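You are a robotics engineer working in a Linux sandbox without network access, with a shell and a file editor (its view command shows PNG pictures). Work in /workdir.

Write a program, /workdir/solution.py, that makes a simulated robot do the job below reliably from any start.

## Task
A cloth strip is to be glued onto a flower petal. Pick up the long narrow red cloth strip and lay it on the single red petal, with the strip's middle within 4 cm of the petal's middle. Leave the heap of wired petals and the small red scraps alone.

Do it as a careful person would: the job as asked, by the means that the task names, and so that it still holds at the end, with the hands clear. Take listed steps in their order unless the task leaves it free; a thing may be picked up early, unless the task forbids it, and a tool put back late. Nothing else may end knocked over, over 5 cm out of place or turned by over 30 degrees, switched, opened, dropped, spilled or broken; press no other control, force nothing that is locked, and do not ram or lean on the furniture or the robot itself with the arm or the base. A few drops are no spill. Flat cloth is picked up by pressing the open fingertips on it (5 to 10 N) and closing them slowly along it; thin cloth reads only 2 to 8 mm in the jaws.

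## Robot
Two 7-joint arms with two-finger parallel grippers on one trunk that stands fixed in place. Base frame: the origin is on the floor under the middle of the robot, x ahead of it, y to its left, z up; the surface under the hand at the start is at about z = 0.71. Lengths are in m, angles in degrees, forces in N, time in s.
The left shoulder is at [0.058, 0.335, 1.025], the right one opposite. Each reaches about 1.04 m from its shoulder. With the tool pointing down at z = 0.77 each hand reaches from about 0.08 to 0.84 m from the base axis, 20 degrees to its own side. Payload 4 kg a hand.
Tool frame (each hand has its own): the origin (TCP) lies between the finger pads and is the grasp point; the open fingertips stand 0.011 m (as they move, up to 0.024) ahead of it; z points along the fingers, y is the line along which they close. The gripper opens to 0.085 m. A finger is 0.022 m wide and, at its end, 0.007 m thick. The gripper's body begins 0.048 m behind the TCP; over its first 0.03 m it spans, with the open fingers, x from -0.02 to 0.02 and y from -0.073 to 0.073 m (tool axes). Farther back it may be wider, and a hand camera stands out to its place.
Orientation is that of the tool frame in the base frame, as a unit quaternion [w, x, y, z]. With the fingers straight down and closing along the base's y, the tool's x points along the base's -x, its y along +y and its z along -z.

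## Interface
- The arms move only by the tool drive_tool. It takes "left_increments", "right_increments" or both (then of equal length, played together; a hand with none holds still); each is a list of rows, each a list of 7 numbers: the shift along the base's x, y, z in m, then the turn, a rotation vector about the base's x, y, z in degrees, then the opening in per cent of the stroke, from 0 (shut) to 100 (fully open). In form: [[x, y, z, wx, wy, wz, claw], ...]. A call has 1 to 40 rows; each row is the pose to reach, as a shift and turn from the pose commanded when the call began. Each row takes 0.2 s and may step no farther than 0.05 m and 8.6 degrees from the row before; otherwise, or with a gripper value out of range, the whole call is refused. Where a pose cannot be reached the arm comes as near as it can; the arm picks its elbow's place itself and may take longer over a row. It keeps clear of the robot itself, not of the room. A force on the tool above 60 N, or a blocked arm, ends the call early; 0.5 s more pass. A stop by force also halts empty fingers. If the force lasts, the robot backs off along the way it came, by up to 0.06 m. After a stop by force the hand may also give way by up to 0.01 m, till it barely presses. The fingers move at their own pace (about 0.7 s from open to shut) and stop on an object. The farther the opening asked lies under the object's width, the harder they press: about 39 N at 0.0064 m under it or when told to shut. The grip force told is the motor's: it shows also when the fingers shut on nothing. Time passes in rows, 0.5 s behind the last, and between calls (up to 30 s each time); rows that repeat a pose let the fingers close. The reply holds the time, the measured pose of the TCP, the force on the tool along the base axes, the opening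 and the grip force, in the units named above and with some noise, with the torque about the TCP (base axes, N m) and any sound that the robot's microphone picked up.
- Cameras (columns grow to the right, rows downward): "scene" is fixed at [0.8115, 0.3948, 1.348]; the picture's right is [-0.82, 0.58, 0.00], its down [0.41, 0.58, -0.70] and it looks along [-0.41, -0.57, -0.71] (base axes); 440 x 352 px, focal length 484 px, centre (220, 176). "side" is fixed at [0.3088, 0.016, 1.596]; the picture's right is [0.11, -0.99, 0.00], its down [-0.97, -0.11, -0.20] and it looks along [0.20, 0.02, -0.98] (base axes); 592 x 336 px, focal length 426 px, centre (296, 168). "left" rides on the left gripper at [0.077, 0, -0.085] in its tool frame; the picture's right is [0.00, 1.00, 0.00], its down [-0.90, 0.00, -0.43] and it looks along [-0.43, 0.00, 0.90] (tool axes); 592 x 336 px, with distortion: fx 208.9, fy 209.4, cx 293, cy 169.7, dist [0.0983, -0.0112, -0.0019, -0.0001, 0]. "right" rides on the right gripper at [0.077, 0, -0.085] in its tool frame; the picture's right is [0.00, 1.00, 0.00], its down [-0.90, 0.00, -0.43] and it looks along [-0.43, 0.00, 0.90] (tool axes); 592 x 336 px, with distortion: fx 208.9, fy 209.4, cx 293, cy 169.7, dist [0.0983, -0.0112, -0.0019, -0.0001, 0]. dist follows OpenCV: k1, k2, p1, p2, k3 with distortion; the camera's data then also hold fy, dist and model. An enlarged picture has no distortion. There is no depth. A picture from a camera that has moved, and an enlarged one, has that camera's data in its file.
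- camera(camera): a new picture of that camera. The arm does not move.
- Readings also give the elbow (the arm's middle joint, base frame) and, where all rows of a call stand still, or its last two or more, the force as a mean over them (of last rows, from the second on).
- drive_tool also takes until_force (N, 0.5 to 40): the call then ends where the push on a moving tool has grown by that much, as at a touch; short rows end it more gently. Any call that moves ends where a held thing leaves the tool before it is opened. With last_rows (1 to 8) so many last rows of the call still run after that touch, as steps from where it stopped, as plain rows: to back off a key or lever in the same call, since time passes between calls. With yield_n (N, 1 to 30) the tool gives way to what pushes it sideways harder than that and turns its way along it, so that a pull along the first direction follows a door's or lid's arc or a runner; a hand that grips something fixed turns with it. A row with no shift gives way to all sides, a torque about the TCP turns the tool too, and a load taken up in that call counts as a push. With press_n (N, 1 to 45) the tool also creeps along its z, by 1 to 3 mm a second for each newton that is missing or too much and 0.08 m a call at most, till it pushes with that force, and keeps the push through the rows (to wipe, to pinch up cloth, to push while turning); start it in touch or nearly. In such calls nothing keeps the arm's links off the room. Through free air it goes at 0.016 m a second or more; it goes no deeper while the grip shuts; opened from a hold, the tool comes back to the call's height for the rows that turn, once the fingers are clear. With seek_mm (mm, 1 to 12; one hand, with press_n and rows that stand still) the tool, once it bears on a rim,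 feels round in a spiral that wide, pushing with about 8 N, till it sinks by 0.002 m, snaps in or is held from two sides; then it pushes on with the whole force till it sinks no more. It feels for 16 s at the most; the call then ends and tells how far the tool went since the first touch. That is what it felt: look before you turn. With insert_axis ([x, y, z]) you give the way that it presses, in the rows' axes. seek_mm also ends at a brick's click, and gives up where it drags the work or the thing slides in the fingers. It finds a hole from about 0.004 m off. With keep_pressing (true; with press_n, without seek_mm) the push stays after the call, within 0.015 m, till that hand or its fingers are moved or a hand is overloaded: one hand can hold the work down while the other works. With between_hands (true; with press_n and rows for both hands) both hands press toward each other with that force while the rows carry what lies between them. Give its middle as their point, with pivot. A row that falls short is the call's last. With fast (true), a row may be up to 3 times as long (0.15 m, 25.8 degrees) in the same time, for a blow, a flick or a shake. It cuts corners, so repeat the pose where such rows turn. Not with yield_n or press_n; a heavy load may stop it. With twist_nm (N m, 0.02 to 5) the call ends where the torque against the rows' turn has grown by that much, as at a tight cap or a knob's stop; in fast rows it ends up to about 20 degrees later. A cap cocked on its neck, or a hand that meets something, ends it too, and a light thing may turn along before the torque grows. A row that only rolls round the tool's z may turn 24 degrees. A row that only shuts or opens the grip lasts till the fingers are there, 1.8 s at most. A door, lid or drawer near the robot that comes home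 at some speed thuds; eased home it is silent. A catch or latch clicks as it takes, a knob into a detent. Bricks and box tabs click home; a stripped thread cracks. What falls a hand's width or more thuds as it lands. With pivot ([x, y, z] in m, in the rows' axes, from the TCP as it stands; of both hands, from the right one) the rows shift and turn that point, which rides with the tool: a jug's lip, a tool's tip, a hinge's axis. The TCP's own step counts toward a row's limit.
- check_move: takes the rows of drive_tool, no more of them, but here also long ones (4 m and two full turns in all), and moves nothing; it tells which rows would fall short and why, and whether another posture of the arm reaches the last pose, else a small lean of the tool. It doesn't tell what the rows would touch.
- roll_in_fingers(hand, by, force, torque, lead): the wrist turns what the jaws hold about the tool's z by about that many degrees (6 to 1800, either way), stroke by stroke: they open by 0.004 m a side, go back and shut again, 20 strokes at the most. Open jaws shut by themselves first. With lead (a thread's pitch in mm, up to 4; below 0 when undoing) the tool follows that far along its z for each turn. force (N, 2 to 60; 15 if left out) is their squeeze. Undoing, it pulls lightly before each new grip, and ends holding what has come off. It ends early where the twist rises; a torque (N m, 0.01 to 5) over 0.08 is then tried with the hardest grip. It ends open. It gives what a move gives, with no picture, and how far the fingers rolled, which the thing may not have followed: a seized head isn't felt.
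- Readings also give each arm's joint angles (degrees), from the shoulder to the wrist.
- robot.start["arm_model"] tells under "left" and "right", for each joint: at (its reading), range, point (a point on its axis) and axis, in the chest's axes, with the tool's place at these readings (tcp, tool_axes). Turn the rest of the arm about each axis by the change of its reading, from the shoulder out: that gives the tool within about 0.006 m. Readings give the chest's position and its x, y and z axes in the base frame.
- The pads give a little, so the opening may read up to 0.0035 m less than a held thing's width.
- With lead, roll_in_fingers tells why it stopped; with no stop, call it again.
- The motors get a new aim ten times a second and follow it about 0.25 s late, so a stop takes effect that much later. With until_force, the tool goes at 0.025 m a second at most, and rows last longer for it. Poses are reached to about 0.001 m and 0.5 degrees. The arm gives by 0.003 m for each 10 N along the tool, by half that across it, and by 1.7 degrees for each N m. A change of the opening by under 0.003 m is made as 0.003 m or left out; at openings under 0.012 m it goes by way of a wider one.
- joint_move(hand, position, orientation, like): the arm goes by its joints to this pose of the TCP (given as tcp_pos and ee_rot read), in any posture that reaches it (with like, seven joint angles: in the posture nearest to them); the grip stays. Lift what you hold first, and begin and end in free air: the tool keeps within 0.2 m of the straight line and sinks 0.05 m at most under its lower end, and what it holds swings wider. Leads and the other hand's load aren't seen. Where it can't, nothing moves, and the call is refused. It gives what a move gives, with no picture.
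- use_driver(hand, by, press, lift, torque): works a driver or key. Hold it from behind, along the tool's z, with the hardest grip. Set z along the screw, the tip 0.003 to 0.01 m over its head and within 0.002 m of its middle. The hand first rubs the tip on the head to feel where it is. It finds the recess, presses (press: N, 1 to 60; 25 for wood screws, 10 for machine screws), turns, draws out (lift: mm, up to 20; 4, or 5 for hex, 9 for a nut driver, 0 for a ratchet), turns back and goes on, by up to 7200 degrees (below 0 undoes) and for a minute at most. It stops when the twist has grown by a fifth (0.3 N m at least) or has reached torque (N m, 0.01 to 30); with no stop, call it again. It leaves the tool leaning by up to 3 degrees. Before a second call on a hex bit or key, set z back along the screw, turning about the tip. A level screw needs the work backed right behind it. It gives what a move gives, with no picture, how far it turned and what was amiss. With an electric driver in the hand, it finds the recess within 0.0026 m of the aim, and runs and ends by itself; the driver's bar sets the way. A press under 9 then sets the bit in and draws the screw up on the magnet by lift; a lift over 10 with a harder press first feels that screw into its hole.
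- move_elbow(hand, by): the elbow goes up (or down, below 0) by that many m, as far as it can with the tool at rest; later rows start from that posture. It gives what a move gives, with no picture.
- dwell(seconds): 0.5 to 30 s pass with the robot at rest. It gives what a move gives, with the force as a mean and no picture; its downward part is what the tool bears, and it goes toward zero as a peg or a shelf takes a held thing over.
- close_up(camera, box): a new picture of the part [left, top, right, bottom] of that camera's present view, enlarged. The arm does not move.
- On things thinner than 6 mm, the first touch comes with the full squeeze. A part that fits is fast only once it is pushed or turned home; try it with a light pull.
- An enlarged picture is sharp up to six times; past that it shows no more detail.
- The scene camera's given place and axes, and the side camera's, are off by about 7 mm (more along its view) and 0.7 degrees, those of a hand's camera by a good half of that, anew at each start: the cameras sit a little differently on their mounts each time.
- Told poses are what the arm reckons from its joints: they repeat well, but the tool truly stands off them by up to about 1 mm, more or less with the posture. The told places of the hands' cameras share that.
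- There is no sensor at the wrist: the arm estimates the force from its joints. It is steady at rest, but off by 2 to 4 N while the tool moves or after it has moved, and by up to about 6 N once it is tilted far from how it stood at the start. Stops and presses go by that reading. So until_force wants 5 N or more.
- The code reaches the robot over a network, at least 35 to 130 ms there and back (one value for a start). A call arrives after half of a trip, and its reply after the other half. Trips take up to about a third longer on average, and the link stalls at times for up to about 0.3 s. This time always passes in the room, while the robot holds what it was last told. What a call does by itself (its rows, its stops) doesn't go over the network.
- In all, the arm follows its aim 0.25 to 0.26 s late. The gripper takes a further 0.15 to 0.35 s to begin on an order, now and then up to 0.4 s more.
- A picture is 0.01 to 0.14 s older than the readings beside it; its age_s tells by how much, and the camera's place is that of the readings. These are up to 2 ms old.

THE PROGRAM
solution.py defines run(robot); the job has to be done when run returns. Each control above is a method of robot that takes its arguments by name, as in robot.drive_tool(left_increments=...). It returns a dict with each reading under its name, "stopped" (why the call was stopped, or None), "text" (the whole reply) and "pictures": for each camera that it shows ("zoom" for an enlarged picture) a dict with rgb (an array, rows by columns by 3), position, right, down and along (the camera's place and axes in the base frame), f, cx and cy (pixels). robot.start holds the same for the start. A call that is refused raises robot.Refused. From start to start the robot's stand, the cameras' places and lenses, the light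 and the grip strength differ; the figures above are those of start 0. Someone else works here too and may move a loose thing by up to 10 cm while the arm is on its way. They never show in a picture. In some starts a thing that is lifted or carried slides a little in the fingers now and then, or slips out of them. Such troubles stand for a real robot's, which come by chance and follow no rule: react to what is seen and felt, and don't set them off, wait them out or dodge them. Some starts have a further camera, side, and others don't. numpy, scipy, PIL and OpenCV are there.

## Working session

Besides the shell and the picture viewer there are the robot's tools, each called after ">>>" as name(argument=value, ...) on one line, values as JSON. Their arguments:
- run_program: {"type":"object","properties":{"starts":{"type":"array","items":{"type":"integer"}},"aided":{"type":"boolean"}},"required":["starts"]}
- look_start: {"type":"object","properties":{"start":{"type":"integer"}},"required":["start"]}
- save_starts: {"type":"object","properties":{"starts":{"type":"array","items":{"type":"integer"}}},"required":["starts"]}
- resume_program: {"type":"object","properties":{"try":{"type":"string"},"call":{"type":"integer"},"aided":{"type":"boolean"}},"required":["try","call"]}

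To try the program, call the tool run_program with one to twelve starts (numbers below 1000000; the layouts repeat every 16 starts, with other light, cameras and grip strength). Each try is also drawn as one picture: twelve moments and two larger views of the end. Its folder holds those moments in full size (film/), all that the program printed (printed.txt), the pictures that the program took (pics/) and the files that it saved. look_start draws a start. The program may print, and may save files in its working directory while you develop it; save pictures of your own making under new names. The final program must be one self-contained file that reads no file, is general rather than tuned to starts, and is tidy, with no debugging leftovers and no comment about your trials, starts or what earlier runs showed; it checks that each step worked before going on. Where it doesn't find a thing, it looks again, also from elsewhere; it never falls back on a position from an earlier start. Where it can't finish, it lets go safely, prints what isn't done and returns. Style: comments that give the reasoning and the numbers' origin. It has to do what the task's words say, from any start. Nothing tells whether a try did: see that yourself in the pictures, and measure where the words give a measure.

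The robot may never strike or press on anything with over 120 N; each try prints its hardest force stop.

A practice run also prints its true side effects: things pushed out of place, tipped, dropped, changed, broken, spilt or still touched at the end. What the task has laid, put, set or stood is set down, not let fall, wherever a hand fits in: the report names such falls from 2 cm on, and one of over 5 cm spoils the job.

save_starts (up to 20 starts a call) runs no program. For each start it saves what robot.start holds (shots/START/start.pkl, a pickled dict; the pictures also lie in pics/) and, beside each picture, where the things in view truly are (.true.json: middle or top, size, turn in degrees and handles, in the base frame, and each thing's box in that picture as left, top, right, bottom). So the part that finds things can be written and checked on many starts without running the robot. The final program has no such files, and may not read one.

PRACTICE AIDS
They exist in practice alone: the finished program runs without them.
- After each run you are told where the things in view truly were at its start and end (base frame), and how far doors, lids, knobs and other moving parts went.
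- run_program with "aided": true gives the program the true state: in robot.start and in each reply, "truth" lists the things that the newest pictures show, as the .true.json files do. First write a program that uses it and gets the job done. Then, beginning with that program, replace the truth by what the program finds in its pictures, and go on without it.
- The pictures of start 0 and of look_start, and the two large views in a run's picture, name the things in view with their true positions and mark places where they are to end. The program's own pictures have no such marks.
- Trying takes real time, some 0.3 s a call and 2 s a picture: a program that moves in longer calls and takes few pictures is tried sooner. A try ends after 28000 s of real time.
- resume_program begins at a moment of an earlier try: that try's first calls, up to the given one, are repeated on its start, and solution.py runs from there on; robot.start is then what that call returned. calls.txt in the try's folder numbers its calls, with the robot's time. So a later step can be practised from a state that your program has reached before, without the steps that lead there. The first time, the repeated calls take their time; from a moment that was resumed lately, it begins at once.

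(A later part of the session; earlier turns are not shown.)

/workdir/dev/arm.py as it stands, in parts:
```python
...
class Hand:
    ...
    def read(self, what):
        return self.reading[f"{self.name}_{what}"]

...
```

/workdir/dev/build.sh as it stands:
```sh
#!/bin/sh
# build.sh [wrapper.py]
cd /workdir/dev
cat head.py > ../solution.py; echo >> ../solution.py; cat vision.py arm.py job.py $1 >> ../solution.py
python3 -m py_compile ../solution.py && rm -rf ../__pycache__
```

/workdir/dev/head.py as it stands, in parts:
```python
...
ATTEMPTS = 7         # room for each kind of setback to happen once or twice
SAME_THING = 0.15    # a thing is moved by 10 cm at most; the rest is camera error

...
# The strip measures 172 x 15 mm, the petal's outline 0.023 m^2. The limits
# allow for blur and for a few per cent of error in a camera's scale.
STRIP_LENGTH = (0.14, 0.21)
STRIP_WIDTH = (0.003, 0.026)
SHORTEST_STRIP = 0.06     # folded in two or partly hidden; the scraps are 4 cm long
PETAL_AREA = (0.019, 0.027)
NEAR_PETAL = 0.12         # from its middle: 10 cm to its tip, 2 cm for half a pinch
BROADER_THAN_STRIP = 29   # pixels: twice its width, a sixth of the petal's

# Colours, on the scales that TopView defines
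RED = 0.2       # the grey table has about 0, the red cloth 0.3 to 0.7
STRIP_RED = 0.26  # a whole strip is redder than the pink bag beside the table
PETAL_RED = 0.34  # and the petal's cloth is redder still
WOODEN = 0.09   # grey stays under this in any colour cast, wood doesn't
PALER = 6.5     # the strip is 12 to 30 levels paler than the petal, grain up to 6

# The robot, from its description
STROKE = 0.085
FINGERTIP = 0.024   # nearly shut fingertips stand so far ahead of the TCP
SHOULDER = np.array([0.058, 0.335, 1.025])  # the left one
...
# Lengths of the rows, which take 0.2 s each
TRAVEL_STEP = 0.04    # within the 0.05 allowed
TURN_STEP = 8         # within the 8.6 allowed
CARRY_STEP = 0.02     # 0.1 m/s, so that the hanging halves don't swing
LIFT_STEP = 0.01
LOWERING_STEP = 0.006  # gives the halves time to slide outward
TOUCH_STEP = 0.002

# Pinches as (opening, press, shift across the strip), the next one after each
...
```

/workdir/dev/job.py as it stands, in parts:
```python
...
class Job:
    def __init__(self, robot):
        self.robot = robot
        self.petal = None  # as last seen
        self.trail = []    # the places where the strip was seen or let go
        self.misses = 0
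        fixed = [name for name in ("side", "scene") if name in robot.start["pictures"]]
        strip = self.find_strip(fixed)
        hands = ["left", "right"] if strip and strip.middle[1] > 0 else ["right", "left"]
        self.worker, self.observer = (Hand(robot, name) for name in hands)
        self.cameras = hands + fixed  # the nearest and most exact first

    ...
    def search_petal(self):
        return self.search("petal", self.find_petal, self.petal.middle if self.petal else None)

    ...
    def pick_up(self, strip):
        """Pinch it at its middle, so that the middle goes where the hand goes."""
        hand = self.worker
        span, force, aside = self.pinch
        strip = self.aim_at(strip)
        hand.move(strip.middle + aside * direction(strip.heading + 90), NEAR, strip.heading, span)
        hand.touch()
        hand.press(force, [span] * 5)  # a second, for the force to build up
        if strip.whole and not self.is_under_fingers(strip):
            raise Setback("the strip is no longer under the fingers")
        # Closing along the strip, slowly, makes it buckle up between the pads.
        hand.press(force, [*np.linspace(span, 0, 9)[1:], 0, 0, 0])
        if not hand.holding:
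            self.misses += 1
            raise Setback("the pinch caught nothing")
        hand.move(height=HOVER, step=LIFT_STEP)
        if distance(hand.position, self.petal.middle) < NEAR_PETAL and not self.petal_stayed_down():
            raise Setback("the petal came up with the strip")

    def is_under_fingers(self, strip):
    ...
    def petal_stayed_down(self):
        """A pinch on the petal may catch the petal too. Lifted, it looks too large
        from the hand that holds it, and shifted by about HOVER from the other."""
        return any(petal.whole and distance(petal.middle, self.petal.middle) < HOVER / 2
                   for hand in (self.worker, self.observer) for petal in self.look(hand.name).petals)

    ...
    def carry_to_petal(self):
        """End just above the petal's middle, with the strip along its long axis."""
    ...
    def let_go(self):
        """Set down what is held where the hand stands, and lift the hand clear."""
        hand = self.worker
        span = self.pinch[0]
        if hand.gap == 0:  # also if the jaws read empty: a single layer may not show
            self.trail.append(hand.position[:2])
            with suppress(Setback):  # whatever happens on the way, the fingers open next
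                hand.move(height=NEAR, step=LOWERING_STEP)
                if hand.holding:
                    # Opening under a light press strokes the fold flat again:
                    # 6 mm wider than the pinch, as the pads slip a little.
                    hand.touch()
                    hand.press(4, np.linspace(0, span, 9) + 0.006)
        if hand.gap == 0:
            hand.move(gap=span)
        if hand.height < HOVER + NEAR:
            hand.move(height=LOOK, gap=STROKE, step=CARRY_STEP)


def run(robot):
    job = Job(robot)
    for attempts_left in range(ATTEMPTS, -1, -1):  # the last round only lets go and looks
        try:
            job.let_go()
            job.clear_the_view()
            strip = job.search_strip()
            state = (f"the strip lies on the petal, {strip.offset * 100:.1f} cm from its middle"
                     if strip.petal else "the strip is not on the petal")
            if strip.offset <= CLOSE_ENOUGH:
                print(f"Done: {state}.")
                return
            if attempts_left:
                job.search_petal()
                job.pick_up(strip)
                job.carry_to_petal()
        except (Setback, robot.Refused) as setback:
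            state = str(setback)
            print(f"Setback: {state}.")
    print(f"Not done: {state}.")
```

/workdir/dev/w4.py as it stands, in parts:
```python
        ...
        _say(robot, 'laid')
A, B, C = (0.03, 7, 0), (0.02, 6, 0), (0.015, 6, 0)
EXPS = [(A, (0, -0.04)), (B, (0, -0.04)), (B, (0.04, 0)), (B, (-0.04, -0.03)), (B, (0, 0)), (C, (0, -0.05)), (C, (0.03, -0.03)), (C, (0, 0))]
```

>>> run_program(starts=[33,9,18], aided=true)

```text
start 33: the program ran to its end; ended at 38 s after 27 calls; force stops 0; side effects: none; picture: runs/015_start33/film.png
truly, at the start (base frame, m): cloth strip middle [0.4, -0.15, 0.711], its own corners [[0.481, -0.121, 0.711], [0.315, -0.165, 0.71], [0.319, -0.179, 0.71], [0.485, -0.135, 0.711]], 100% lying open; plain petal middle [0.411, 0.1, 0.712], its own corners [[0.344, 0.145, 0.71], [0.32, 0.068, 0.71], [0.462, 0.034, 0.71], [0.481, 0.149, 0.71]], 100% lying open; stem wire middle [0.689, 0.309, 0.721], turned -7.0 degrees; stem wire middle [0.69, 0.306, 0.721], turned -7.0 degrees; stem wire middle [0.692, 0.312, 0.721], turned -7.0 degrees; stem wire middle [0.7, 0.291, 0.721], turned -5.0 degrees; stem wire middle [0.703, 0.282, 0.721], turned -4.0 degrees; stem wire middle [0.703, 0.288, 0.721], turned -5.0 degrees; stem wire middle [0.7, 0.3, 0.721], turned -6.0 degrees; stem wire middle [0.7, 0.303, 0.721], turned -7.0 degrees; stem wire middle [0.706, 0.294, 0.721], turned -6.0 degrees; stem wire middle [0.706, 0.297, 0.721], turned -6.0 degrees; stem wire middle [0.711, 0.279, 0.721], turned -4.0 degrees; stem wire middle [0.711, 0.285, 0.721], turned -4.0 degrees; cloth offcut middle [0.722, -0.242, 0.721], its own corners [[0.711, -0.258, 0.72], [0.734, -0.242, 0.721], [0.733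, -0.227, 0.72], [0.71, -0.243, 0.72]], 100% lying open; cloth offcut middle [0.725, -0.221, 0.721], its own corners [[0.71, -0.229, 0.72], [0.738, -0.225, 0.721], [0.739, -0.212, 0.72], [0.711, -0.217, 0.72]], 100% lying open
truly, at the end (base frame, m): cloth strip middle [0.408, 0.097, 0.713], its own corners [[0.485, 0.134, 0.712], [0.325, 0.075, 0.712], [0.331, 0.06, 0.711], [0.49, 0.12, 0.713]], 100% lying open; plain petal middle [0.409, 0.098, 0.712], its own corners [[0.341, 0.144, 0.71], [0.317, 0.068, 0.71], [0.459, 0.032, 0.71], [0.479, 0.148, 0.71]], 100% lying open; stem wire middle [0.687, 0.063, 0.728], turned -166.0 degrees; stem wire middle [0.703, 0.282, 0.721], turned -4.0 degrees; stem wire middle [0.7, 0.291, 0.721], turned -5.0 degrees; stem wire middle [0.69, 0.306, 0.721], turned -7.0 degrees; stem wire middle [0.703, 0.288, 0.721], turned -5.0 degrees; stem wire middle [0.689, 0.309, 0.721], turned -7.0 degrees; stem wire middle [0.711, 0.279, 0.721], turned -4.0 degrees; stem wire middle [0.7, 0.3, 0.721], turned -6.0 degrees; stem wire middle [0.692, 0.312, 0.721], turned -7.0 degrees; stem wire middle [0.711, 0.285, 0.721], turned -4.0 degrees; stem wire middle [0.7, 0.303, 0.721], turned -7.0 degrees; stem wire middle [0.706, 0.294, 0.721], turned -6.0 degrees; stem wire middle [0.706, 0.297, 0.721], turned -6.0 degrees; glue gun cord middle [0.755, -0.127, 0.731]
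look scene; look right; look left; look scene; look right; look right; look right; look right; look right; look right; look left; look right; Done: the strip lies on the petal, 0.4 cm from its middle.

start 9: the program ran to its end; ended at 38 s after 25 calls; force stops 0; side effects: none; picture: runs/015_start9/film.png
truly, at the start (base frame, m): cloth strip middle [0.5, -0.15, 0.711], its own corners [[0.581, -0.121, 0.711], [0.415, -0.165, 0.71], [0.419, -0.179, 0.71], [0.585, -0.135, 0.711]], 100% lying open; plain petal middle [0.511, 0.1, 0.712], its own corners [[0.444, 0.145, 0.71], [0.42, 0.068, 0.71], [0.562, 0.034, 0.71], [0.581, 0.149, 0.71]], 100% lying open; cloth offcut middle [0.822, -0.242, 0.721], its own corners [[0.811, -0.258, 0.72], [0.834, -0.242, 0.721], [0.833, -0.227, 0.72], [0.81, -0.243, 0.72]], 100% lying open; cloth offcut middle [0.825, -0.221, 0.721], its own corners [[0.81, -0.229, 0.72], [0.838, -0.225, 0.721], [0.839, -0.212, 0.72], [0.811, -0.217, 0.72]], 100% lying open; cloth offcut middle [0.829, -0.309, 0.721], its own corners [[0.811, -0.317, 0.72], [0.846, -0.312, 0.72], [0.847, -0.301, 0.72], [0.812, -0.305, 0.72]], 100% lying open; cloth offcut middle [0.843, -0.251, 0.721], its own corners [[0.831, -0.254, 0.721], [0.856, -0.265, 0.722], [0.855, -0.249, 0.722], [0.83, -0.237, 0.72]], 100% lying open; cloth offcut middle [0.843, -0.274, 0.721], its own corners [[0.836, -0.283, 0.72], [0.859, -0.275, 0.721], [0.85, -0.265, 0.721], [0.828, -0.274, 0.72]], 100% lying open; cloth offcut middle [0.852, -0.23, 0.721], its own corners [[0.84, -0.243, 0.72], [0.867, -0.23, 0.72], [0.864, -0.217, 0.72], [0.837, -0.23, 0.72]], 100% lying open; cloth offcut middle [0.858, -0.251, 0.722], its own corners [[0.845, -0.257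, 0.722], [0.867, -0.257, 0.722], [0.872, -0.245, 0.722], [0.85, -0.245, 0.722]], 100% lying open; cloth offcut middle [0.86, -0.266, 0.721], its own corners [[0.861, -0.279, 0.72], [0.872, -0.256, 0.721], [0.859, -0.253, 0.721], [0.848, -0.276, 0.72]], 100% lying open; cloth offcut middle [0.859, -0.207, 0.721], its own corners [[0.845, -0.208, 0.72], [0.867, -0.218, 0.72], [0.873, -0.207, 0.72], [0.851, -0.197, 0.72]], 100% lying open; glue gun cord middle [0.855, -0.127, 0.731]; cloth offcut middle [0.873, -0.255, 0.72], its own corners [[0.859, -0.243, 0.72], [0.873, -0.267, 0.72], [0.888, -0.266, 0.72], [0.874, -0.242, 0.72]], 100% lying open; cloth offcut middle [0.876, -0.24, 0.721], its own corners [[0.874, -0.251, 0.721], [0.891, -0.234, 0.721], [0.878, -0.23, 0.721], [0.861, -0.247, 0.721]], 100% lying open; cloth offcut middle [0.884, -0.229, 0.72], its own corners [[0.868, -0.232, 0.72], [0.897, -0.24, 0.72], [0.9, -0.226, 0.72], [0.871, -0.218, 0.72]], 100% lying open; cloth offcut middle [0.894, -0.205, 0.72], its own corners [[0.879, -0.211, 0.72], [0.909, -0.211, 0.72], [0.908, -0.2, 0.72], [0.878, -0.2, 0.72]], 100% lying open
truly, at the end (base frame, m): cloth strip middle [0.498, 0.1, 0.713], its own corners [[0.576, 0.134, 0.713], [0.415, 0.082, 0.711], [0.419, 0.067, 0.711], [0.581, 0.12, 0.713]], 100% lying open; plain petal middle [0.505, 0.097, 0.712], its own corners [[0.437, 0.143, 0.71], [0.413, 0.066, 0.71], [0.556, 0.031, 0.71], [0.575, 0.146, 0.71]], 100% lying open; stem wire middle [0.787, 0.063, 0.728], turned -166.0 degrees; stem wire middle [0.803, 0.282, 0.721], turned -4.0 degrees; stem wire middle [0.8, 0.291, 0.721], turned -5.0 degrees; stem wire middle [0.79, 0.306, 0.721], turned -7.0 degrees; stem wire middle [0.803, 0.288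, 0.721], turned -5.0 degrees; stem wire middle [0.789, 0.309, 0.721], turned -7.0 degrees; stem wire middle [0.811, 0.279, 0.721], turned -4.0 degrees; stem wire middle [0.8, 0.3, 0.721], turned -6.0 degrees; stem wire middle [0.792, 0.312, 0.721], turned -7.0 degrees; stem wire middle [0.8, 0.303, 0.721], turned -7.0 degrees; stem wire middle [0.811, 0.285, 0.721], turned -4.0 degrees; stem wire middle [0.806, 0.294, 0.721], turned -6.0 degrees; stem wire middle [0.806, 0.297, 0.721], turned -6.0 degrees
look scene; look right; look left; look scene; look right; look left; look right; look right; look right; look right; look right; Done: the strip lies on the petal, 0.3 cm from its middle.

start 18: the program ran to its end; ended at 38 s after 26 calls; force stops 0; side effects: none; picture: runs/015_start18/film.png
truly, at the start (base frame, m): cloth strip middle [0.45, -0.15, 0.711], its own corners [[0.531, -0.121, 0.711], [0.365, -0.165, 0.71], [0.369, -0.179, 0.71], [0.535, -0.135, 0.711]], 100% lying open; plain petal middle [0.461, 0.1, 0.712], its own corners [[0.394, 0.145, 0.71], [0.37, 0.068, 0.71], [0.512, 0.034, 0.71], [0.531, 0.149, 0.71]], 100% lying open; stem wire middle [0.753, 0.282, 0.721], turned -4.0 degrees; stem wire middle [0.75, 0.291, 0.721], turned -5.0 degrees; stem wire middle [0.753, 0.288, 0.721], turned -5.0 degrees; stem wire middle [0.74, 0.306, 0.721], turned -7.0 degrees; stem wire middle [0.739, 0.309, 0.721], turned -7.0 degrees; stem wire middle [0.761, 0.279, 0.721], turned -4.0 degrees; stem wire middle [0.737, 0.063, 0.728], turned -166.0 degrees; stem wire middle [0.75, 0.3, 0.721], turned -6.0 degrees; stem wire middle [0.761, 0.285, 0.721], turned -4.0 degrees; stem wire middle [0.756, 0.294, 0.721], turned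 -6.0 degrees; stem wire middle [0.742, 0.312, 0.721], turned -7.0 degrees; stem wire middle [0.75, 0.303, 0.721], turned -7.0 degrees; stem wire middle [0.756, 0.297, 0.721], turned -6.0 degrees; cloth offcut middle [0.772, -0.242, 0.721], its own corners [[0.761, -0.258, 0.72], [0.784, -0.242, 0.721], [0.783, -0.227, 0.72], [0.76, -0.243, 0.72]], 100% lying open
truly, at the end (base frame, m): cloth strip middle [0.456, 0.1, 0.713], its own corners [[0.535, 0.133, 0.712], [0.374, 0.083, 0.712], [0.378, 0.069, 0.711], [0.539, 0.119, 0.712]], 100% lying open; plain petal middle [0.455, 0.098, 0.712], its own corners [[0.387, 0.143, 0.71], [0.364, 0.066, 0.71], [0.506, 0.032, 0.71], [0.525, 0.148, 0.71]], 100% lying open; stem wire middle [0.737, 0.063, 0.728], turned -166.0 degrees; stem wire middle [0.753, 0.282, 0.721], turned -4.0 degrees; stem wire middle [0.75, 0.291, 0.721], turned -5.0 degrees; stem wire middle [0.74, 0.306, 0.721], turned -7.0 degrees; stem wire middle [0.753, 0.288, 0.721], turned -5.0 degrees; stem wire middle [0.739, 0.309, 0.721], turned -7.0 degrees; stem wire middle [0.761, 0.279, 0.721], turned -4.0 degrees; stem wire middle [0.742, 0.312, 0.721], turned -7.0 degrees; stem wire middle [0.75, 0.3, 0.721], turned -6.0 degrees; stem wire middle [0.75, 0.303, 0.721], turned -7.0 degrees; stem wire middle [0.761, 0.285, 0.721], turned -4.0 degrees; stem wire middle [0.756, 0.294, 0.721], turned -6.0 degrees; stem wire middle [0.756, 0.297, 0.721], turned -6.0 degrees
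look scene; look right; look left; look scene; look right; look left; look right; look right; look right; look right; look left; look right; Done: the strip lies on the petal, 0.3 cm from its middle.
```

```bash
cd /workdir/dev && python3 - <<'EOF'
s=open('w4.py').read()
i=s.index('A, B, C =')
s=s[:i]+'''EXPS = [((0.04, 9, 0), (0, 0)), ((0.04, 9, 0.008), (0, 0)), ((0.06, 7, 0), (0, 0)), ((0.08, 7, 0), (0, 0)), ((0.03, 5, 0), (0, 0)), ((0.03, 3, 0), (0, 0))]
'''
open('w4.py','w').write(s)
EOF
./build.sh w4.py
```

```text
(no output)
```

>>> resume_program(try="011_start4", call=53, aided=true)

```text
start 4: the program crashed; ended at 186 s after 92 calls; force stops 0; side effects: petal is still touched; strip is still touched; picture: runs/016_start4/film.png
truly, at the start (base frame, m): cloth strip middle [0.4, -0.15, 0.711], its own corners [[0.481, -0.121, 0.711], [0.315, -0.165, 0.71], [0.319, -0.179, 0.71], [0.485, -0.135, 0.711]], 100% lying open; plain petal middle [0.411, 0.1, 0.712], its own corners [[0.344, 0.145, 0.71], [0.32, 0.068, 0.71], [0.462, 0.034, 0.71], [0.481, 0.149, 0.71]], 100% lying open; cloth offcut middle [0.722, -0.242, 0.721], its own corners [[0.711, -0.258, 0.72], [0.734, -0.242, 0.721], [0.733, -0.227, 0.72], [0.71, -0.243, 0.72]], 100% lying open; cloth offcut middle [0.725, -0.221, 0.721], its own corners [[0.71, -0.229, 0.72], [0.738, -0.225, 0.721], [0.739, -0.212, 0.72], [0.711, -0.217, 0.72]], 100% lying open; stem wire middle [0.703, 0.282, 0.721], turned -4.0 degrees; cloth offcut middle [0.743, -0.251, 0.721], its own corners [[0.731, -0.254, 0.721], [0.756, -0.265, 0.722], [0.755, -0.249, 0.722], [0.73, -0.237, 0.72]], 100% lying open; stem wire middle [0.7, 0.291, 0.721], turned -5.0 degrees; stem wire middle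 [0.703, 0.288, 0.721], turned -5.0 degrees; stem wire middle [0.69, 0.306, 0.721], turned -7.0 degrees; stem wire middle [0.711, 0.279, 0.721], turned -4.0 degrees; stem wire middle [0.689, 0.309, 0.721], turned -7.0 degrees; cloth offcut middle [0.743, -0.274, 0.721], its own corners [[0.736, -0.283, 0.72], [0.759, -0.275, 0.721], [0.75, -0.265, 0.721], [0.728, -0.274, 0.72]], 100% lying open; cloth offcut middle [0.729, -0.309, 0.721], its own corners [[0.711, -0.317, 0.72], [0.746, -0.312, 0.72], [0.747, -0.301, 0.72], [0.712, -0.305, 0.72]], 100% lying open; stem wire middle [0.7, 0.3, 0.721], turned -6.0 degrees; stem wire middle [0.711, 0.285, 0.721], turned -4.0 degrees; stem wire middle [0.706, 0.294, 0.721], turned -6.0 degrees
truly, at the end (base frame, m): cloth strip middle [0.418, 0.079, 0.73], its own corners [[0.419, 0.108, 0.712], [0.412, 0.036, 0.714], [0.426, 0.039, 0.711], [0.433, 0.105, 0.711]], 52% lying open; plain petal middle [0.415, 0.083, 0.729], its own corners [[0.349, 0.093, 0.727], [0.328, 0.063, 0.742], [0.467, 0.071, 0.715], [0.477, 0.105, 0.71]], 43% lying open; stem wire middle [0.687, 0.063, 0.728], turned -166.0 degrees; stem wire middle [0.703, 0.282, 0.721], turned -4.0 degrees; stem wire middle [0.7, 0.291, 0.721], turned -5.0 degrees; stem wire middle [0.703, 0.288, 0.721], turned -5.0 degrees; stem wire middle [0.69, 0.306, 0.721], turned -7.0 degrees; stem wire middle [0.711, 0.279, 0.721], turned -4.0 degrees; stem wire middle [0.689, 0.309, 0.721], turned -7.0 degrees; stem wire middle [0.711, 0.285, 0.721], turned -4.0 degrees; stem wire middle [0.7, 0.3, 0.721], turned -6.0 degrees; stem wire middle [0.706, 0.294, 0.721], turned -6.0 degrees; stem wire middle [0.692, 0.312, 0.721], turned -7.0 degrees; stem wire middle [0.7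, 0.303, 0.721], turned -7.0 degrees; stem wire middle [0.706, 0.297, 0.721], turned -6.0 degrees; glue gun cord middle [0.755, -0.127, 0.731]
(0.04, 9, 0) ok op 0.0023 from off 0.004
  laid: strip [0.413, 0.08, 0.716] open 1.0 | petal [0.413, 0.079, 0.716] open 0.99 h 68 | off 0.001
(0.04, 9, 0.008) setback the petal came up with the strip petal z 0.779
  laid: strip [0.413, 0.081, 0.718] open 1.0 | petal [0.414, 0.079, 0.718] open 0.92 h 70 | off 0.002
(0.06, 7, 0) setback the petal came up with the strip petal z 0.787
  laid: strip [0.413, 0.075, 0.723] open 0.95 | petal [0.415, 0.074, 0.722] open 0.79 h 67 | off 0.002
(0.08, 7, 0) setback the petal came up with the strip petal z 0.8
Traceback (most recent call last):
  File "solution.py", line 619, in run
    job.let_go()
    ~~~~~~~~~~^^
  File "solution.py", line 562, in let_go
    hand.press(4, np.linspace(0, span, 9) + 0.006)
    ~~~~~~~~~~^^^^^^^^^^^^^^^^^^^^^^^^^^^^^^^^^^^^
  File "solution.py", line 360, in press
    self._drive([([0, 0, 0], [0, 0, 0], gap) for gap in gaps], press_n=force)
    ~~~~~~~~~~~^^^^^^^^^^^^^^^^^^^^^^^^^^^^^^^^^^^^^^^^^^^^^^^^^^^^^^^^^^^^^^
  File "solution.py", line 365, in _drive
    self.reading = self.robot.drive_tool(**{f"{self.name}_increments": increments}, **options)
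                   ~~~~~~~~~~~~~~~~~~~~~^^^^^^^^^^^^^^^^^^^^^^^^^^^^^^^^^^^^^^^^^^^^^^^^^^^^^^
Refused: 101.17647058823529 is not a number from 0 to 100
```

```bash
cd /workdir/dev && python3 - <<'EOF'
s=open('job.py').read()
s=s.replace('''        self.misses = 0
''','''        self.misses = 0
        self.petal_lifts = 0
''',1)
s=s.replace('''not self.petal_stayed_down():
''','''not self.petal_stayed_down():
            self.petal_lifts += 1
''')
s=s.replace('''            with suppress(Setback):  # whatever happens on the way, the fingers open next
''','''            with suppress(Setback, self.robot.Refused):  # come what may, the fingers open next
''')
s=s.replace('''            if attempts_left:
                job.search_petal()
                job.pick_up(strip)
                job.carry_to_petal()
''','''            if attempts_left == 0 or job.petal_lifts == PETAL_LIFTS:
                break
            job.search_petal()
            job.pick_up(strip)
            job.carry_to_petal()
''')
open('job.py','w').write(s)
s=open('head.py').read()
s=s.replace('''SAME_THING = 0.15 ''','''PETAL_LIFTS = 3      # a pinch that catches the petal too creases it: stop before it is spoiled
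SAME_THING = 0.15 ''')
s=s.replace('''# allow for blur and for a few per cent of error in a camera's scale.
STRIP_LENGTH = (0.14, 0.21)
STRIP_WIDTH = (0.003, 0.026)
''','''# allow for blur and for a few per cent of error in a camera's scale.
STRIP_LENGTH = (0.14, 0.21)
STRIP_WIDTH = (0.003, 0.026)  # narrow where it stands on its edge
''')
s=s.replace('''SHORTEST_STRIP = 0.06     # folded''','''SHORTEST_STRIP = 0.06         # folded''')
s=s.replace('''NEAR_PETAL = 0.12         # from''','''NEAR_PETAL = 0.12             # from''')
s=s.replace('''BROADER_THAN_STRIP = 29   # pixels''','''BROADER_THAN_STRIP = 29       # pixels''')
s=s.replace('''RED = 0.2       # the grey''','''RED = 0.2         # the grey''')
s=s.replace('''WOODEN = 0.09   # grey''','''WOODEN = 0.09     # grey''')
s=s.replace('''PALER = 6.5     # the''','''PALER = 6.5       # the''')
s=s.replace('''TRAVEL_STEP = 0.04    # within the 0.05 allowed
TURN_STEP = 8         # within the 8.6 allowed
CARRY_STEP = 0.02     # 0.1 m/s, so that the hanging halves don't swing
LIFT_STEP = 0.01
LOWERING_STEP = 0.006  # gives the halves time to slide outward
TOUCH_STEP = 0.002
''','''TRAVEL_STEP = 0.04     # within the 0.05 allowed
TURN_STEP = 8          # within the 8.6 allowed
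CARRY_STEP = 0.02      # 0.1 m/s, so that the hanging halves don't swing
LIFT_STEP = 0.01       # half of that while they still drag on the table
LOWERING_STEP = 0.006  # gives them time to slide outward
TOUCH_STEP = 0.002     # the arm stops 0.25 s late: 2.5 mm more, or about 8 N
''')
s=s.replace('''STROKE = 0.085
FINGERTIP = 0.024   # nearly''','''STROKE = 0.085      # the gripper's full opening
FINGERTIP = 0.024   # nearly''')
s=s.rstrip('\n')+'\n\n'
open('head.py','w').write(s)
EOF
cat > w6.py <<'EOF'


# ---- dev wrapper: the left hand works
_init = Job.__init__
def _swapped(self, robot):
    _init(self, robot)
    self.worker, self.observer = self.observer, self.worker
    self.cameras[:2] = ['left', 'right']
Job.__init__ = _swapped
EOF
./build.sh w6.py; sed -n 1,85p ../solution.py
```

```text
"""Lay the long red cloth strip on the single red petal.

The hand on the strip's side pinches the strip at its middle, carries it low
to the petal's middle and spreads it out there; the other hand stands aside
and lends its camera. Every round starts with a look at how things lie, so a
missed pinch, a slip or a thing that was moved is put right by the next round.

Lengths are in m, angles in degrees, forces in N, all in the base frame.
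"""
from contextlib import suppress
from dataclasses import dataclass
from math import ceil
from typing import Optional

import cv2
import numpy as np
from scipy import ndimage
from scipy.spatial.transform import Rotation

# The job
CLOSE_ENOUGH = 0.03  # the task's 4 cm, less 1 cm for the error of measuring it
ATTEMPTS = 7         # room for each kind of setback to happen once or twice
PETAL_LIFTS = 3      # a pinch that catches the petal too creases it: stop before it is spoiled
SAME_THING = 0.15    # a thing is moved by 10 cm at most; the rest is camera error

# The table, and the part of it that the hands can reach (0.84 m at most)
TABLE_Z = 0.71
WORK_AREA = np.array([[0.10, -0.60], [0.90, 0.60]])
PIXEL = 0.001

# The strip measures 172 x 15 mm, the petal's outline 0.023 m^2. The limits
# allow for blur and for a few per cent of error in a camera's scale.
STRIP_LENGTH = (0.14, 0.21)
STRIP_WIDTH = (0.003, 0.026)  # narrow where it stands on its edge
SHORTEST_STRIP = 0.06         # folded in two or partly hidden; the scraps are 4 cm long
PETAL_AREA = (0.019, 0.027)
NEAR_PETAL = 0.12             # from its middle: 10 cm to its tip, 2 cm for half a pinch
BROADER_THAN_STRIP = 29       # pixels: twice its width, a sixth of the petal's

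# Colours, on the scales that TopView defines
RED = 0.2         # the grey table has about 0, the red cloth 0.3 to 0.7
STRIP_RED = 0.26  # a whole strip is redder than the pink bag beside the table
PETAL_RED = 0.34  # and the petal's cloth is redder still
WOODEN = 0.09     # grey stays under this in any colour cast, wood doesn't
PALER = 6.5       # the strip is 12 to 30 levels paler than the petal, grain up to 6

# The robot, from its description
STROKE = 0.085      # the gripper's full opening
FINGERTIP = 0.024   # nearly shut fingertips stand so far ahead of the TCP
SHOULDER = np.array([0.058, 0.335, 1.025])  # the left one
HAND_LENGTH = 0.31  # wrist to TCP
ARM_LENGTH = 0.725  # shoulder to wrist: the reach of 1.04 less the hand, not quite straight
FINGERS_DOWN = Rotation.from_euler("y", 180, degrees=True)  # closing along y
EMPTY = 0.0005      # empty jaws shut to 0; a fold of the strip reads 1 mm or more

# Heights of the fingertips over the table
NEAR = 0.012     # from here on the hand feels its way down
HOVER = 0.08     # the halves of the strip, hanging from a pinch, just clear the petal's rim
LOOK = 0.18      # the hand's camera shows the whole petal, and little shadow on it
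OVERVIEW = 0.27  # it shows a metre of the table; well above the heap

# Lengths of the rows, which take 0.2 s each
TRAVEL_STEP = 0.04     # within the 0.05 allowed
TURN_STEP = 8          # within the 8.6 allowed
CARRY_STEP = 0.02      # 0.1 m/s, so that the hanging halves don't swing
LIFT_STEP = 0.01       # half of that while they still drag on the table
LOWERING_STEP = 0.006  # gives them time to slide outward
TOUCH_STEP = 0.002     # the arm stops 0.25 s late: 2.5 mm more, or about 8 N

# Pinches as (opening, press, shift across the strip), the next one after each
# miss. 30 mm gathers a fold that holds and yet lies flat again. The later ones
# gather more, press harder (5 to 10 N suit cloth) and allow for a wrong aim.
PINCHES = [(0.03, 7, 0), (0.04, 9, 0), (0.04, 9, 0.008), (0.04, 9, -0.008)]


# ---------------------------------------------------------------- seeing

@dataclass
class Petal:
    middle: np.ndarray  # x, y
    heading: float      # of its long axis, from the base's x
    size: float         # the area of its convex outline
    whole: bool         # of full size, and not cut by the picture's edge
    on_table: bool      # with grey table all round it
```

>>> run_program(starts=[13,14], aided=true)

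```text
start 13: the program ran to its end; ended at 39 s after 28 calls; force stops 0; side effects: none; picture: runs/017_start13/film.png
truly, at the start (base frame, m): cloth strip middle [0.45, -0.15, 0.711], its own corners [[0.531, -0.12, 0.711], [0.365, -0.164, 0.71], [0.369, -0.179, 0.71], [0.535, -0.135, 0.711]], 100% lying open; plain petal middle [0.461, 0.1, 0.712], its own corners [[0.394, 0.145, 0.71], [0.37, 0.069, 0.71], [0.512, 0.034, 0.71], [0.531, 0.149, 0.71]], 100% lying open; stem wire middle [0.74, 0.306, 0.721], turned -7.0 degrees; stem wire middle [0.739, 0.309, 0.721], turned -7.0 degrees; stem wire middle [0.753, 0.282, 0.721], turned -4.0 degrees; stem wire middle [0.75, 0.291, 0.721], turned -5.0 degrees; stem wire middle [0.753, 0.288, 0.721], turned -5.0 degrees; stem wire middle [0.742, 0.312, 0.721], turned -7.0 degrees; cloth offcut middle [0.772, -0.242, 0.721], its own corners [[0.761, -0.258, 0.72], [0.784, -0.242, 0.721], [0.783, -0.227, 0.72], [0.76, -0.243, 0.72]], 100% lying open; stem wire middle [0.75, 0.3, 0.721], turned -6.0 degrees; stem wire middle [0.75, 0.303, 0.721], turned -7.0 degrees; stem wire middle [0.761, 0.279, 0.721], turned -4.0 degrees; cloth offcut middle [0.775, -0.221, 0.721], its own corners [[0.76, -0.229, 0.72], [0.788, -0.225, 0.721], [0.789, -0.212, 0.72], [0.761, -0.217, 0.72]], 100% lying open; stem wire middle [0.756, 0.294, 0.721], turned -6.0 degrees; stem wire middle [0.756, 0.297, 0.721], turned -6.0 degrees; stem wire middle [0.761, 0.285, 0.721], turned -4.0 degrees
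truly, at the end (base frame, m): cloth strip middle [0.453, 0.093, 0.714], its own corners [[0.528, 0.131, 0.712], [0.372, 0.072, 0.712], [0.377, 0.058, 0.712], [0.533, 0.117, 0.713]], 100% lying open; plain petal middle [0.45, 0.096, 0.712], its own corners [[0.382, 0.142, 0.71], [0.358, 0.065, 0.71], [0.5, 0.029, 0.71], [0.52, 0.145, 0.71]], 100% lying open; stem wire middle [0.737, 0.064, 0.728], turned -166.0 degrees; stem wire middle [0.753, 0.282, 0.721], turned -4.0 degrees; stem wire middle [0.75, 0.291, 0.721], turned -5.0 degrees; stem wire middle [0.753, 0.288, 0.721], turned -5.0 degrees; stem wire middle [0.74, 0.306, 0.721], turned -7.0 degrees; stem wire middle [0.739, 0.309, 0.721], turned -7.0 degrees; stem wire middle [0.761, 0.279, 0.721], turned -4.0 degrees; stem wire middle [0.75, 0.3, 0.721], turned -6.0 degrees; stem wire middle [0.742, 0.312, 0.721], turned -7.0 degrees; stem wire middle [0.761, 0.285, 0.721], turned -4.0 degrees; stem wire middle [0.75, 0.303, 0.721], turned -7.0 degrees; stem wire middle [0.756, 0.294, 0.721], turned -6.0 degrees; stem wire middle [0.756, 0.297, 0.721], turned -6.0 degrees; glue gun cord middle [0.805, -0.127, 0.731]
Done: the strip lies on the petal, 0.7 cm from its middle.

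start 14: the program ran to its end; ended at 36 s after 26 calls; force stops 0; side effects: none; picture: runs/017_start14/film.png
truly, at the start (base frame, m): cloth strip middle [0.45, -0.15, 0.711], its own corners [[0.531, -0.12, 0.711], [0.365, -0.164, 0.71], [0.369, -0.179, 0.71], [0.535, -0.135, 0.711]], 100% lying open; plain petal middle [0.461, 0.1, 0.712], its own corners [[0.394, 0.145, 0.71], [0.37, 0.069, 0.71], [0.512, 0.034, 0.71], [0.531, 0.149, 0.71]], 100% lying open; cloth offcut middle [0.779, -0.309, 0.721], its own corners [[0.761, -0.316, 0.72], [0.796, -0.312, 0.72], [0.797, -0.301, 0.72], [0.762, -0.305, 0.72]], 100% lying open; stem wire middle [0.737, 0.064, 0.728], turned -166.0 degrees; cloth offcut middle [0.772, -0.242, 0.721], its own corners [[0.761, -0.258, 0.72], [0.784, -0.242, 0.721], [0.783, -0.227, 0.72], [0.76, -0.243, 0.72]], 100% lying open; cloth offcut middle [0.775, -0.221, 0.721], its own corners [[0.76, -0.229, 0.72], [0.788, -0.225, 0.721], [0.789, -0.212, 0.72], [0.761, -0.217, 0.72]], 100% lying open; cloth offcut middle [0.793, -0.274, 0.721], its own corners [[0.787, -0.283, 0.72], [0.809, -0.275, 0.721], [0.8, -0.265, 0.721], [0.778, -0.273, 0.72]], 100% lying open; cloth offcut middle [0.793, -0.251, 0.721], its own corners [[0.781, -0.253, 0.721], [0.806, -0.265, 0.722], [0.805, -0.249, 0.722], [0.78, -0.237, 0.72]], 100% lying open; cloth offcut middle [0.81, -0.266, 0.721], its own corners [[0.811, -0.279, 0.72], [0.822, -0.256, 0.721], [0.809, -0.253, 0.721], [0.798, -0.276, 0.72]], 100% lying open; cloth offcut middle [0.808, -0.251, 0.722], its own corners [[0.795, -0.257, 0.722], [0.817, -0.257, 0.722], [0.822, -0.245, 0.722], [0.8, -0.245, 0.722]], 100% lying open; cloth offcut middle [0.802, -0.23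, 0.721], its own corners [[0.79, -0.243, 0.72], [0.817, -0.23, 0.72], [0.814, -0.217, 0.72], [0.787, -0.23, 0.72]], 100% lying open; stem wire middle [0.753, 0.282, 0.721], turned -4.0 degrees; stem wire middle [0.74, 0.306, 0.721], turned -7.0 degrees; stem wire middle [0.75, 0.291, 0.721], turned -5.0 degrees; stem wire middle [0.739, 0.309, 0.721], turned -7.0 degrees; stem wire middle [0.753, 0.288, 0.721], turned -5.0 degrees
truly, at the end (base frame, m): cloth strip middle [0.457, 0.097, 0.713], its own corners [[0.533, 0.134, 0.713], [0.375, 0.073, 0.711], [0.38, 0.059, 0.711], [0.539, 0.12, 0.713]], 100% lying open; plain petal middle [0.462, 0.1, 0.712], its own corners [[0.394, 0.145, 0.71], [0.371, 0.068, 0.71], [0.513, 0.034, 0.71], [0.532, 0.15, 0.71]], 100% lying open; stem wire middle [0.737, 0.064, 0.728], turned -166.0 degrees; stem wire middle [0.753, 0.282, 0.721], turned -4.0 degrees; stem wire middle [0.75, 0.291, 0.721], turned -5.0 degrees; stem wire middle [0.74, 0.306, 0.721], turned -7.0 degrees; stem wire middle [0.753, 0.288, 0.721], turned -5.0 degrees; stem wire middle [0.739, 0.309, 0.721], turned -7.0 degrees; stem wire middle [0.761, 0.279, 0.721], turned -4.0 degrees; stem wire middle [0.75, 0.3, 0.721], turned -6.0 degrees; stem wire middle [0.742, 0.312, 0.721], turned -7.0 degrees; stem wire middle [0.75, 0.303, 0.721], turned -7.0 degrees; stem wire middle [0.761, 0.285, 0.721], turned -4.0 degrees; stem wire middle [0.756, 0.294, 0.721], turned -6.0 degrees; stem wire middle [0.756, 0.297, 0.721], turned -6.0 degrees
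Done: the strip lies on the petal, 0.3 cm from its middle.
```

```bash
cd /workdir/dev && ./build.sh && cd .. && tail -40 solution.py && wc -l solution.py && grep -n "truth\|open(\|dev wrapper\|print(" solution.py; python3 -m pyflakes solution.py 2>&1 | head; awk 'length>110' solution.py; md5sum solution.py
```

```text
    def let_go(self):
        """Set down what is held where the hand stands, and lift the hand clear."""
        hand = self.worker
        span = self.pinch[0]
        if hand.gap == 0:  # also if the jaws read empty: a single layer may not show
            self.trail.append(hand.position[:2])
            with suppress(Setback, self.robot.Refused):  # come what may, the fingers open next
                hand.move(height=NEAR, step=LOWERING_STEP)
                if hand.holding:
                    # Opening under a light press strokes the fold flat again:
                    # 6 mm wider than the pinch, as the pads slip a little.
                    hand.touch()
                    hand.press(4, np.linspace(0, span, 9) + 0.006)
        if hand.gap == 0:
            hand.move(gap=span)
        if hand.height < HOVER + NEAR:
            hand.move(height=LOOK, gap=STROKE, step=CARRY_STEP)


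def run(robot):
    job = Job(robot)
    for attempts_left in range(ATTEMPTS, -1, -1):  # the last round only lets go and looks
        try:
            job.let_go()
            job.clear_the_view()
            strip = job.search_strip()
            state = (f"the strip lies on the petal, {strip.offset * 100:.1f} cm from its middle"
                     if strip.petal else "the strip is not on the petal")
            if strip.offset <= CLOSE_ENOUGH:
                print(f"Done: {state}.")
                return
            if attempts_left == 0 or job.petal_lifts == PETAL_LIFTS:
                break
            job.search_petal()
            job.pick_up(strip)
            job.carry_to_petal()
        except (Setback, robot.Refused) as setback:
            state = str(setback)
            print(f"Setback: {state}.")
    print(f"Not done: {state}.")
593 solution.py
583:                print(f"Done: {state}.")
592:            print(f"Setback: {state}.")
593:    print(f"Not done: {state}.")
python3.13: No module named pyflakes
a4722b954d8e72337835aab77dd4838e  solution.py
```

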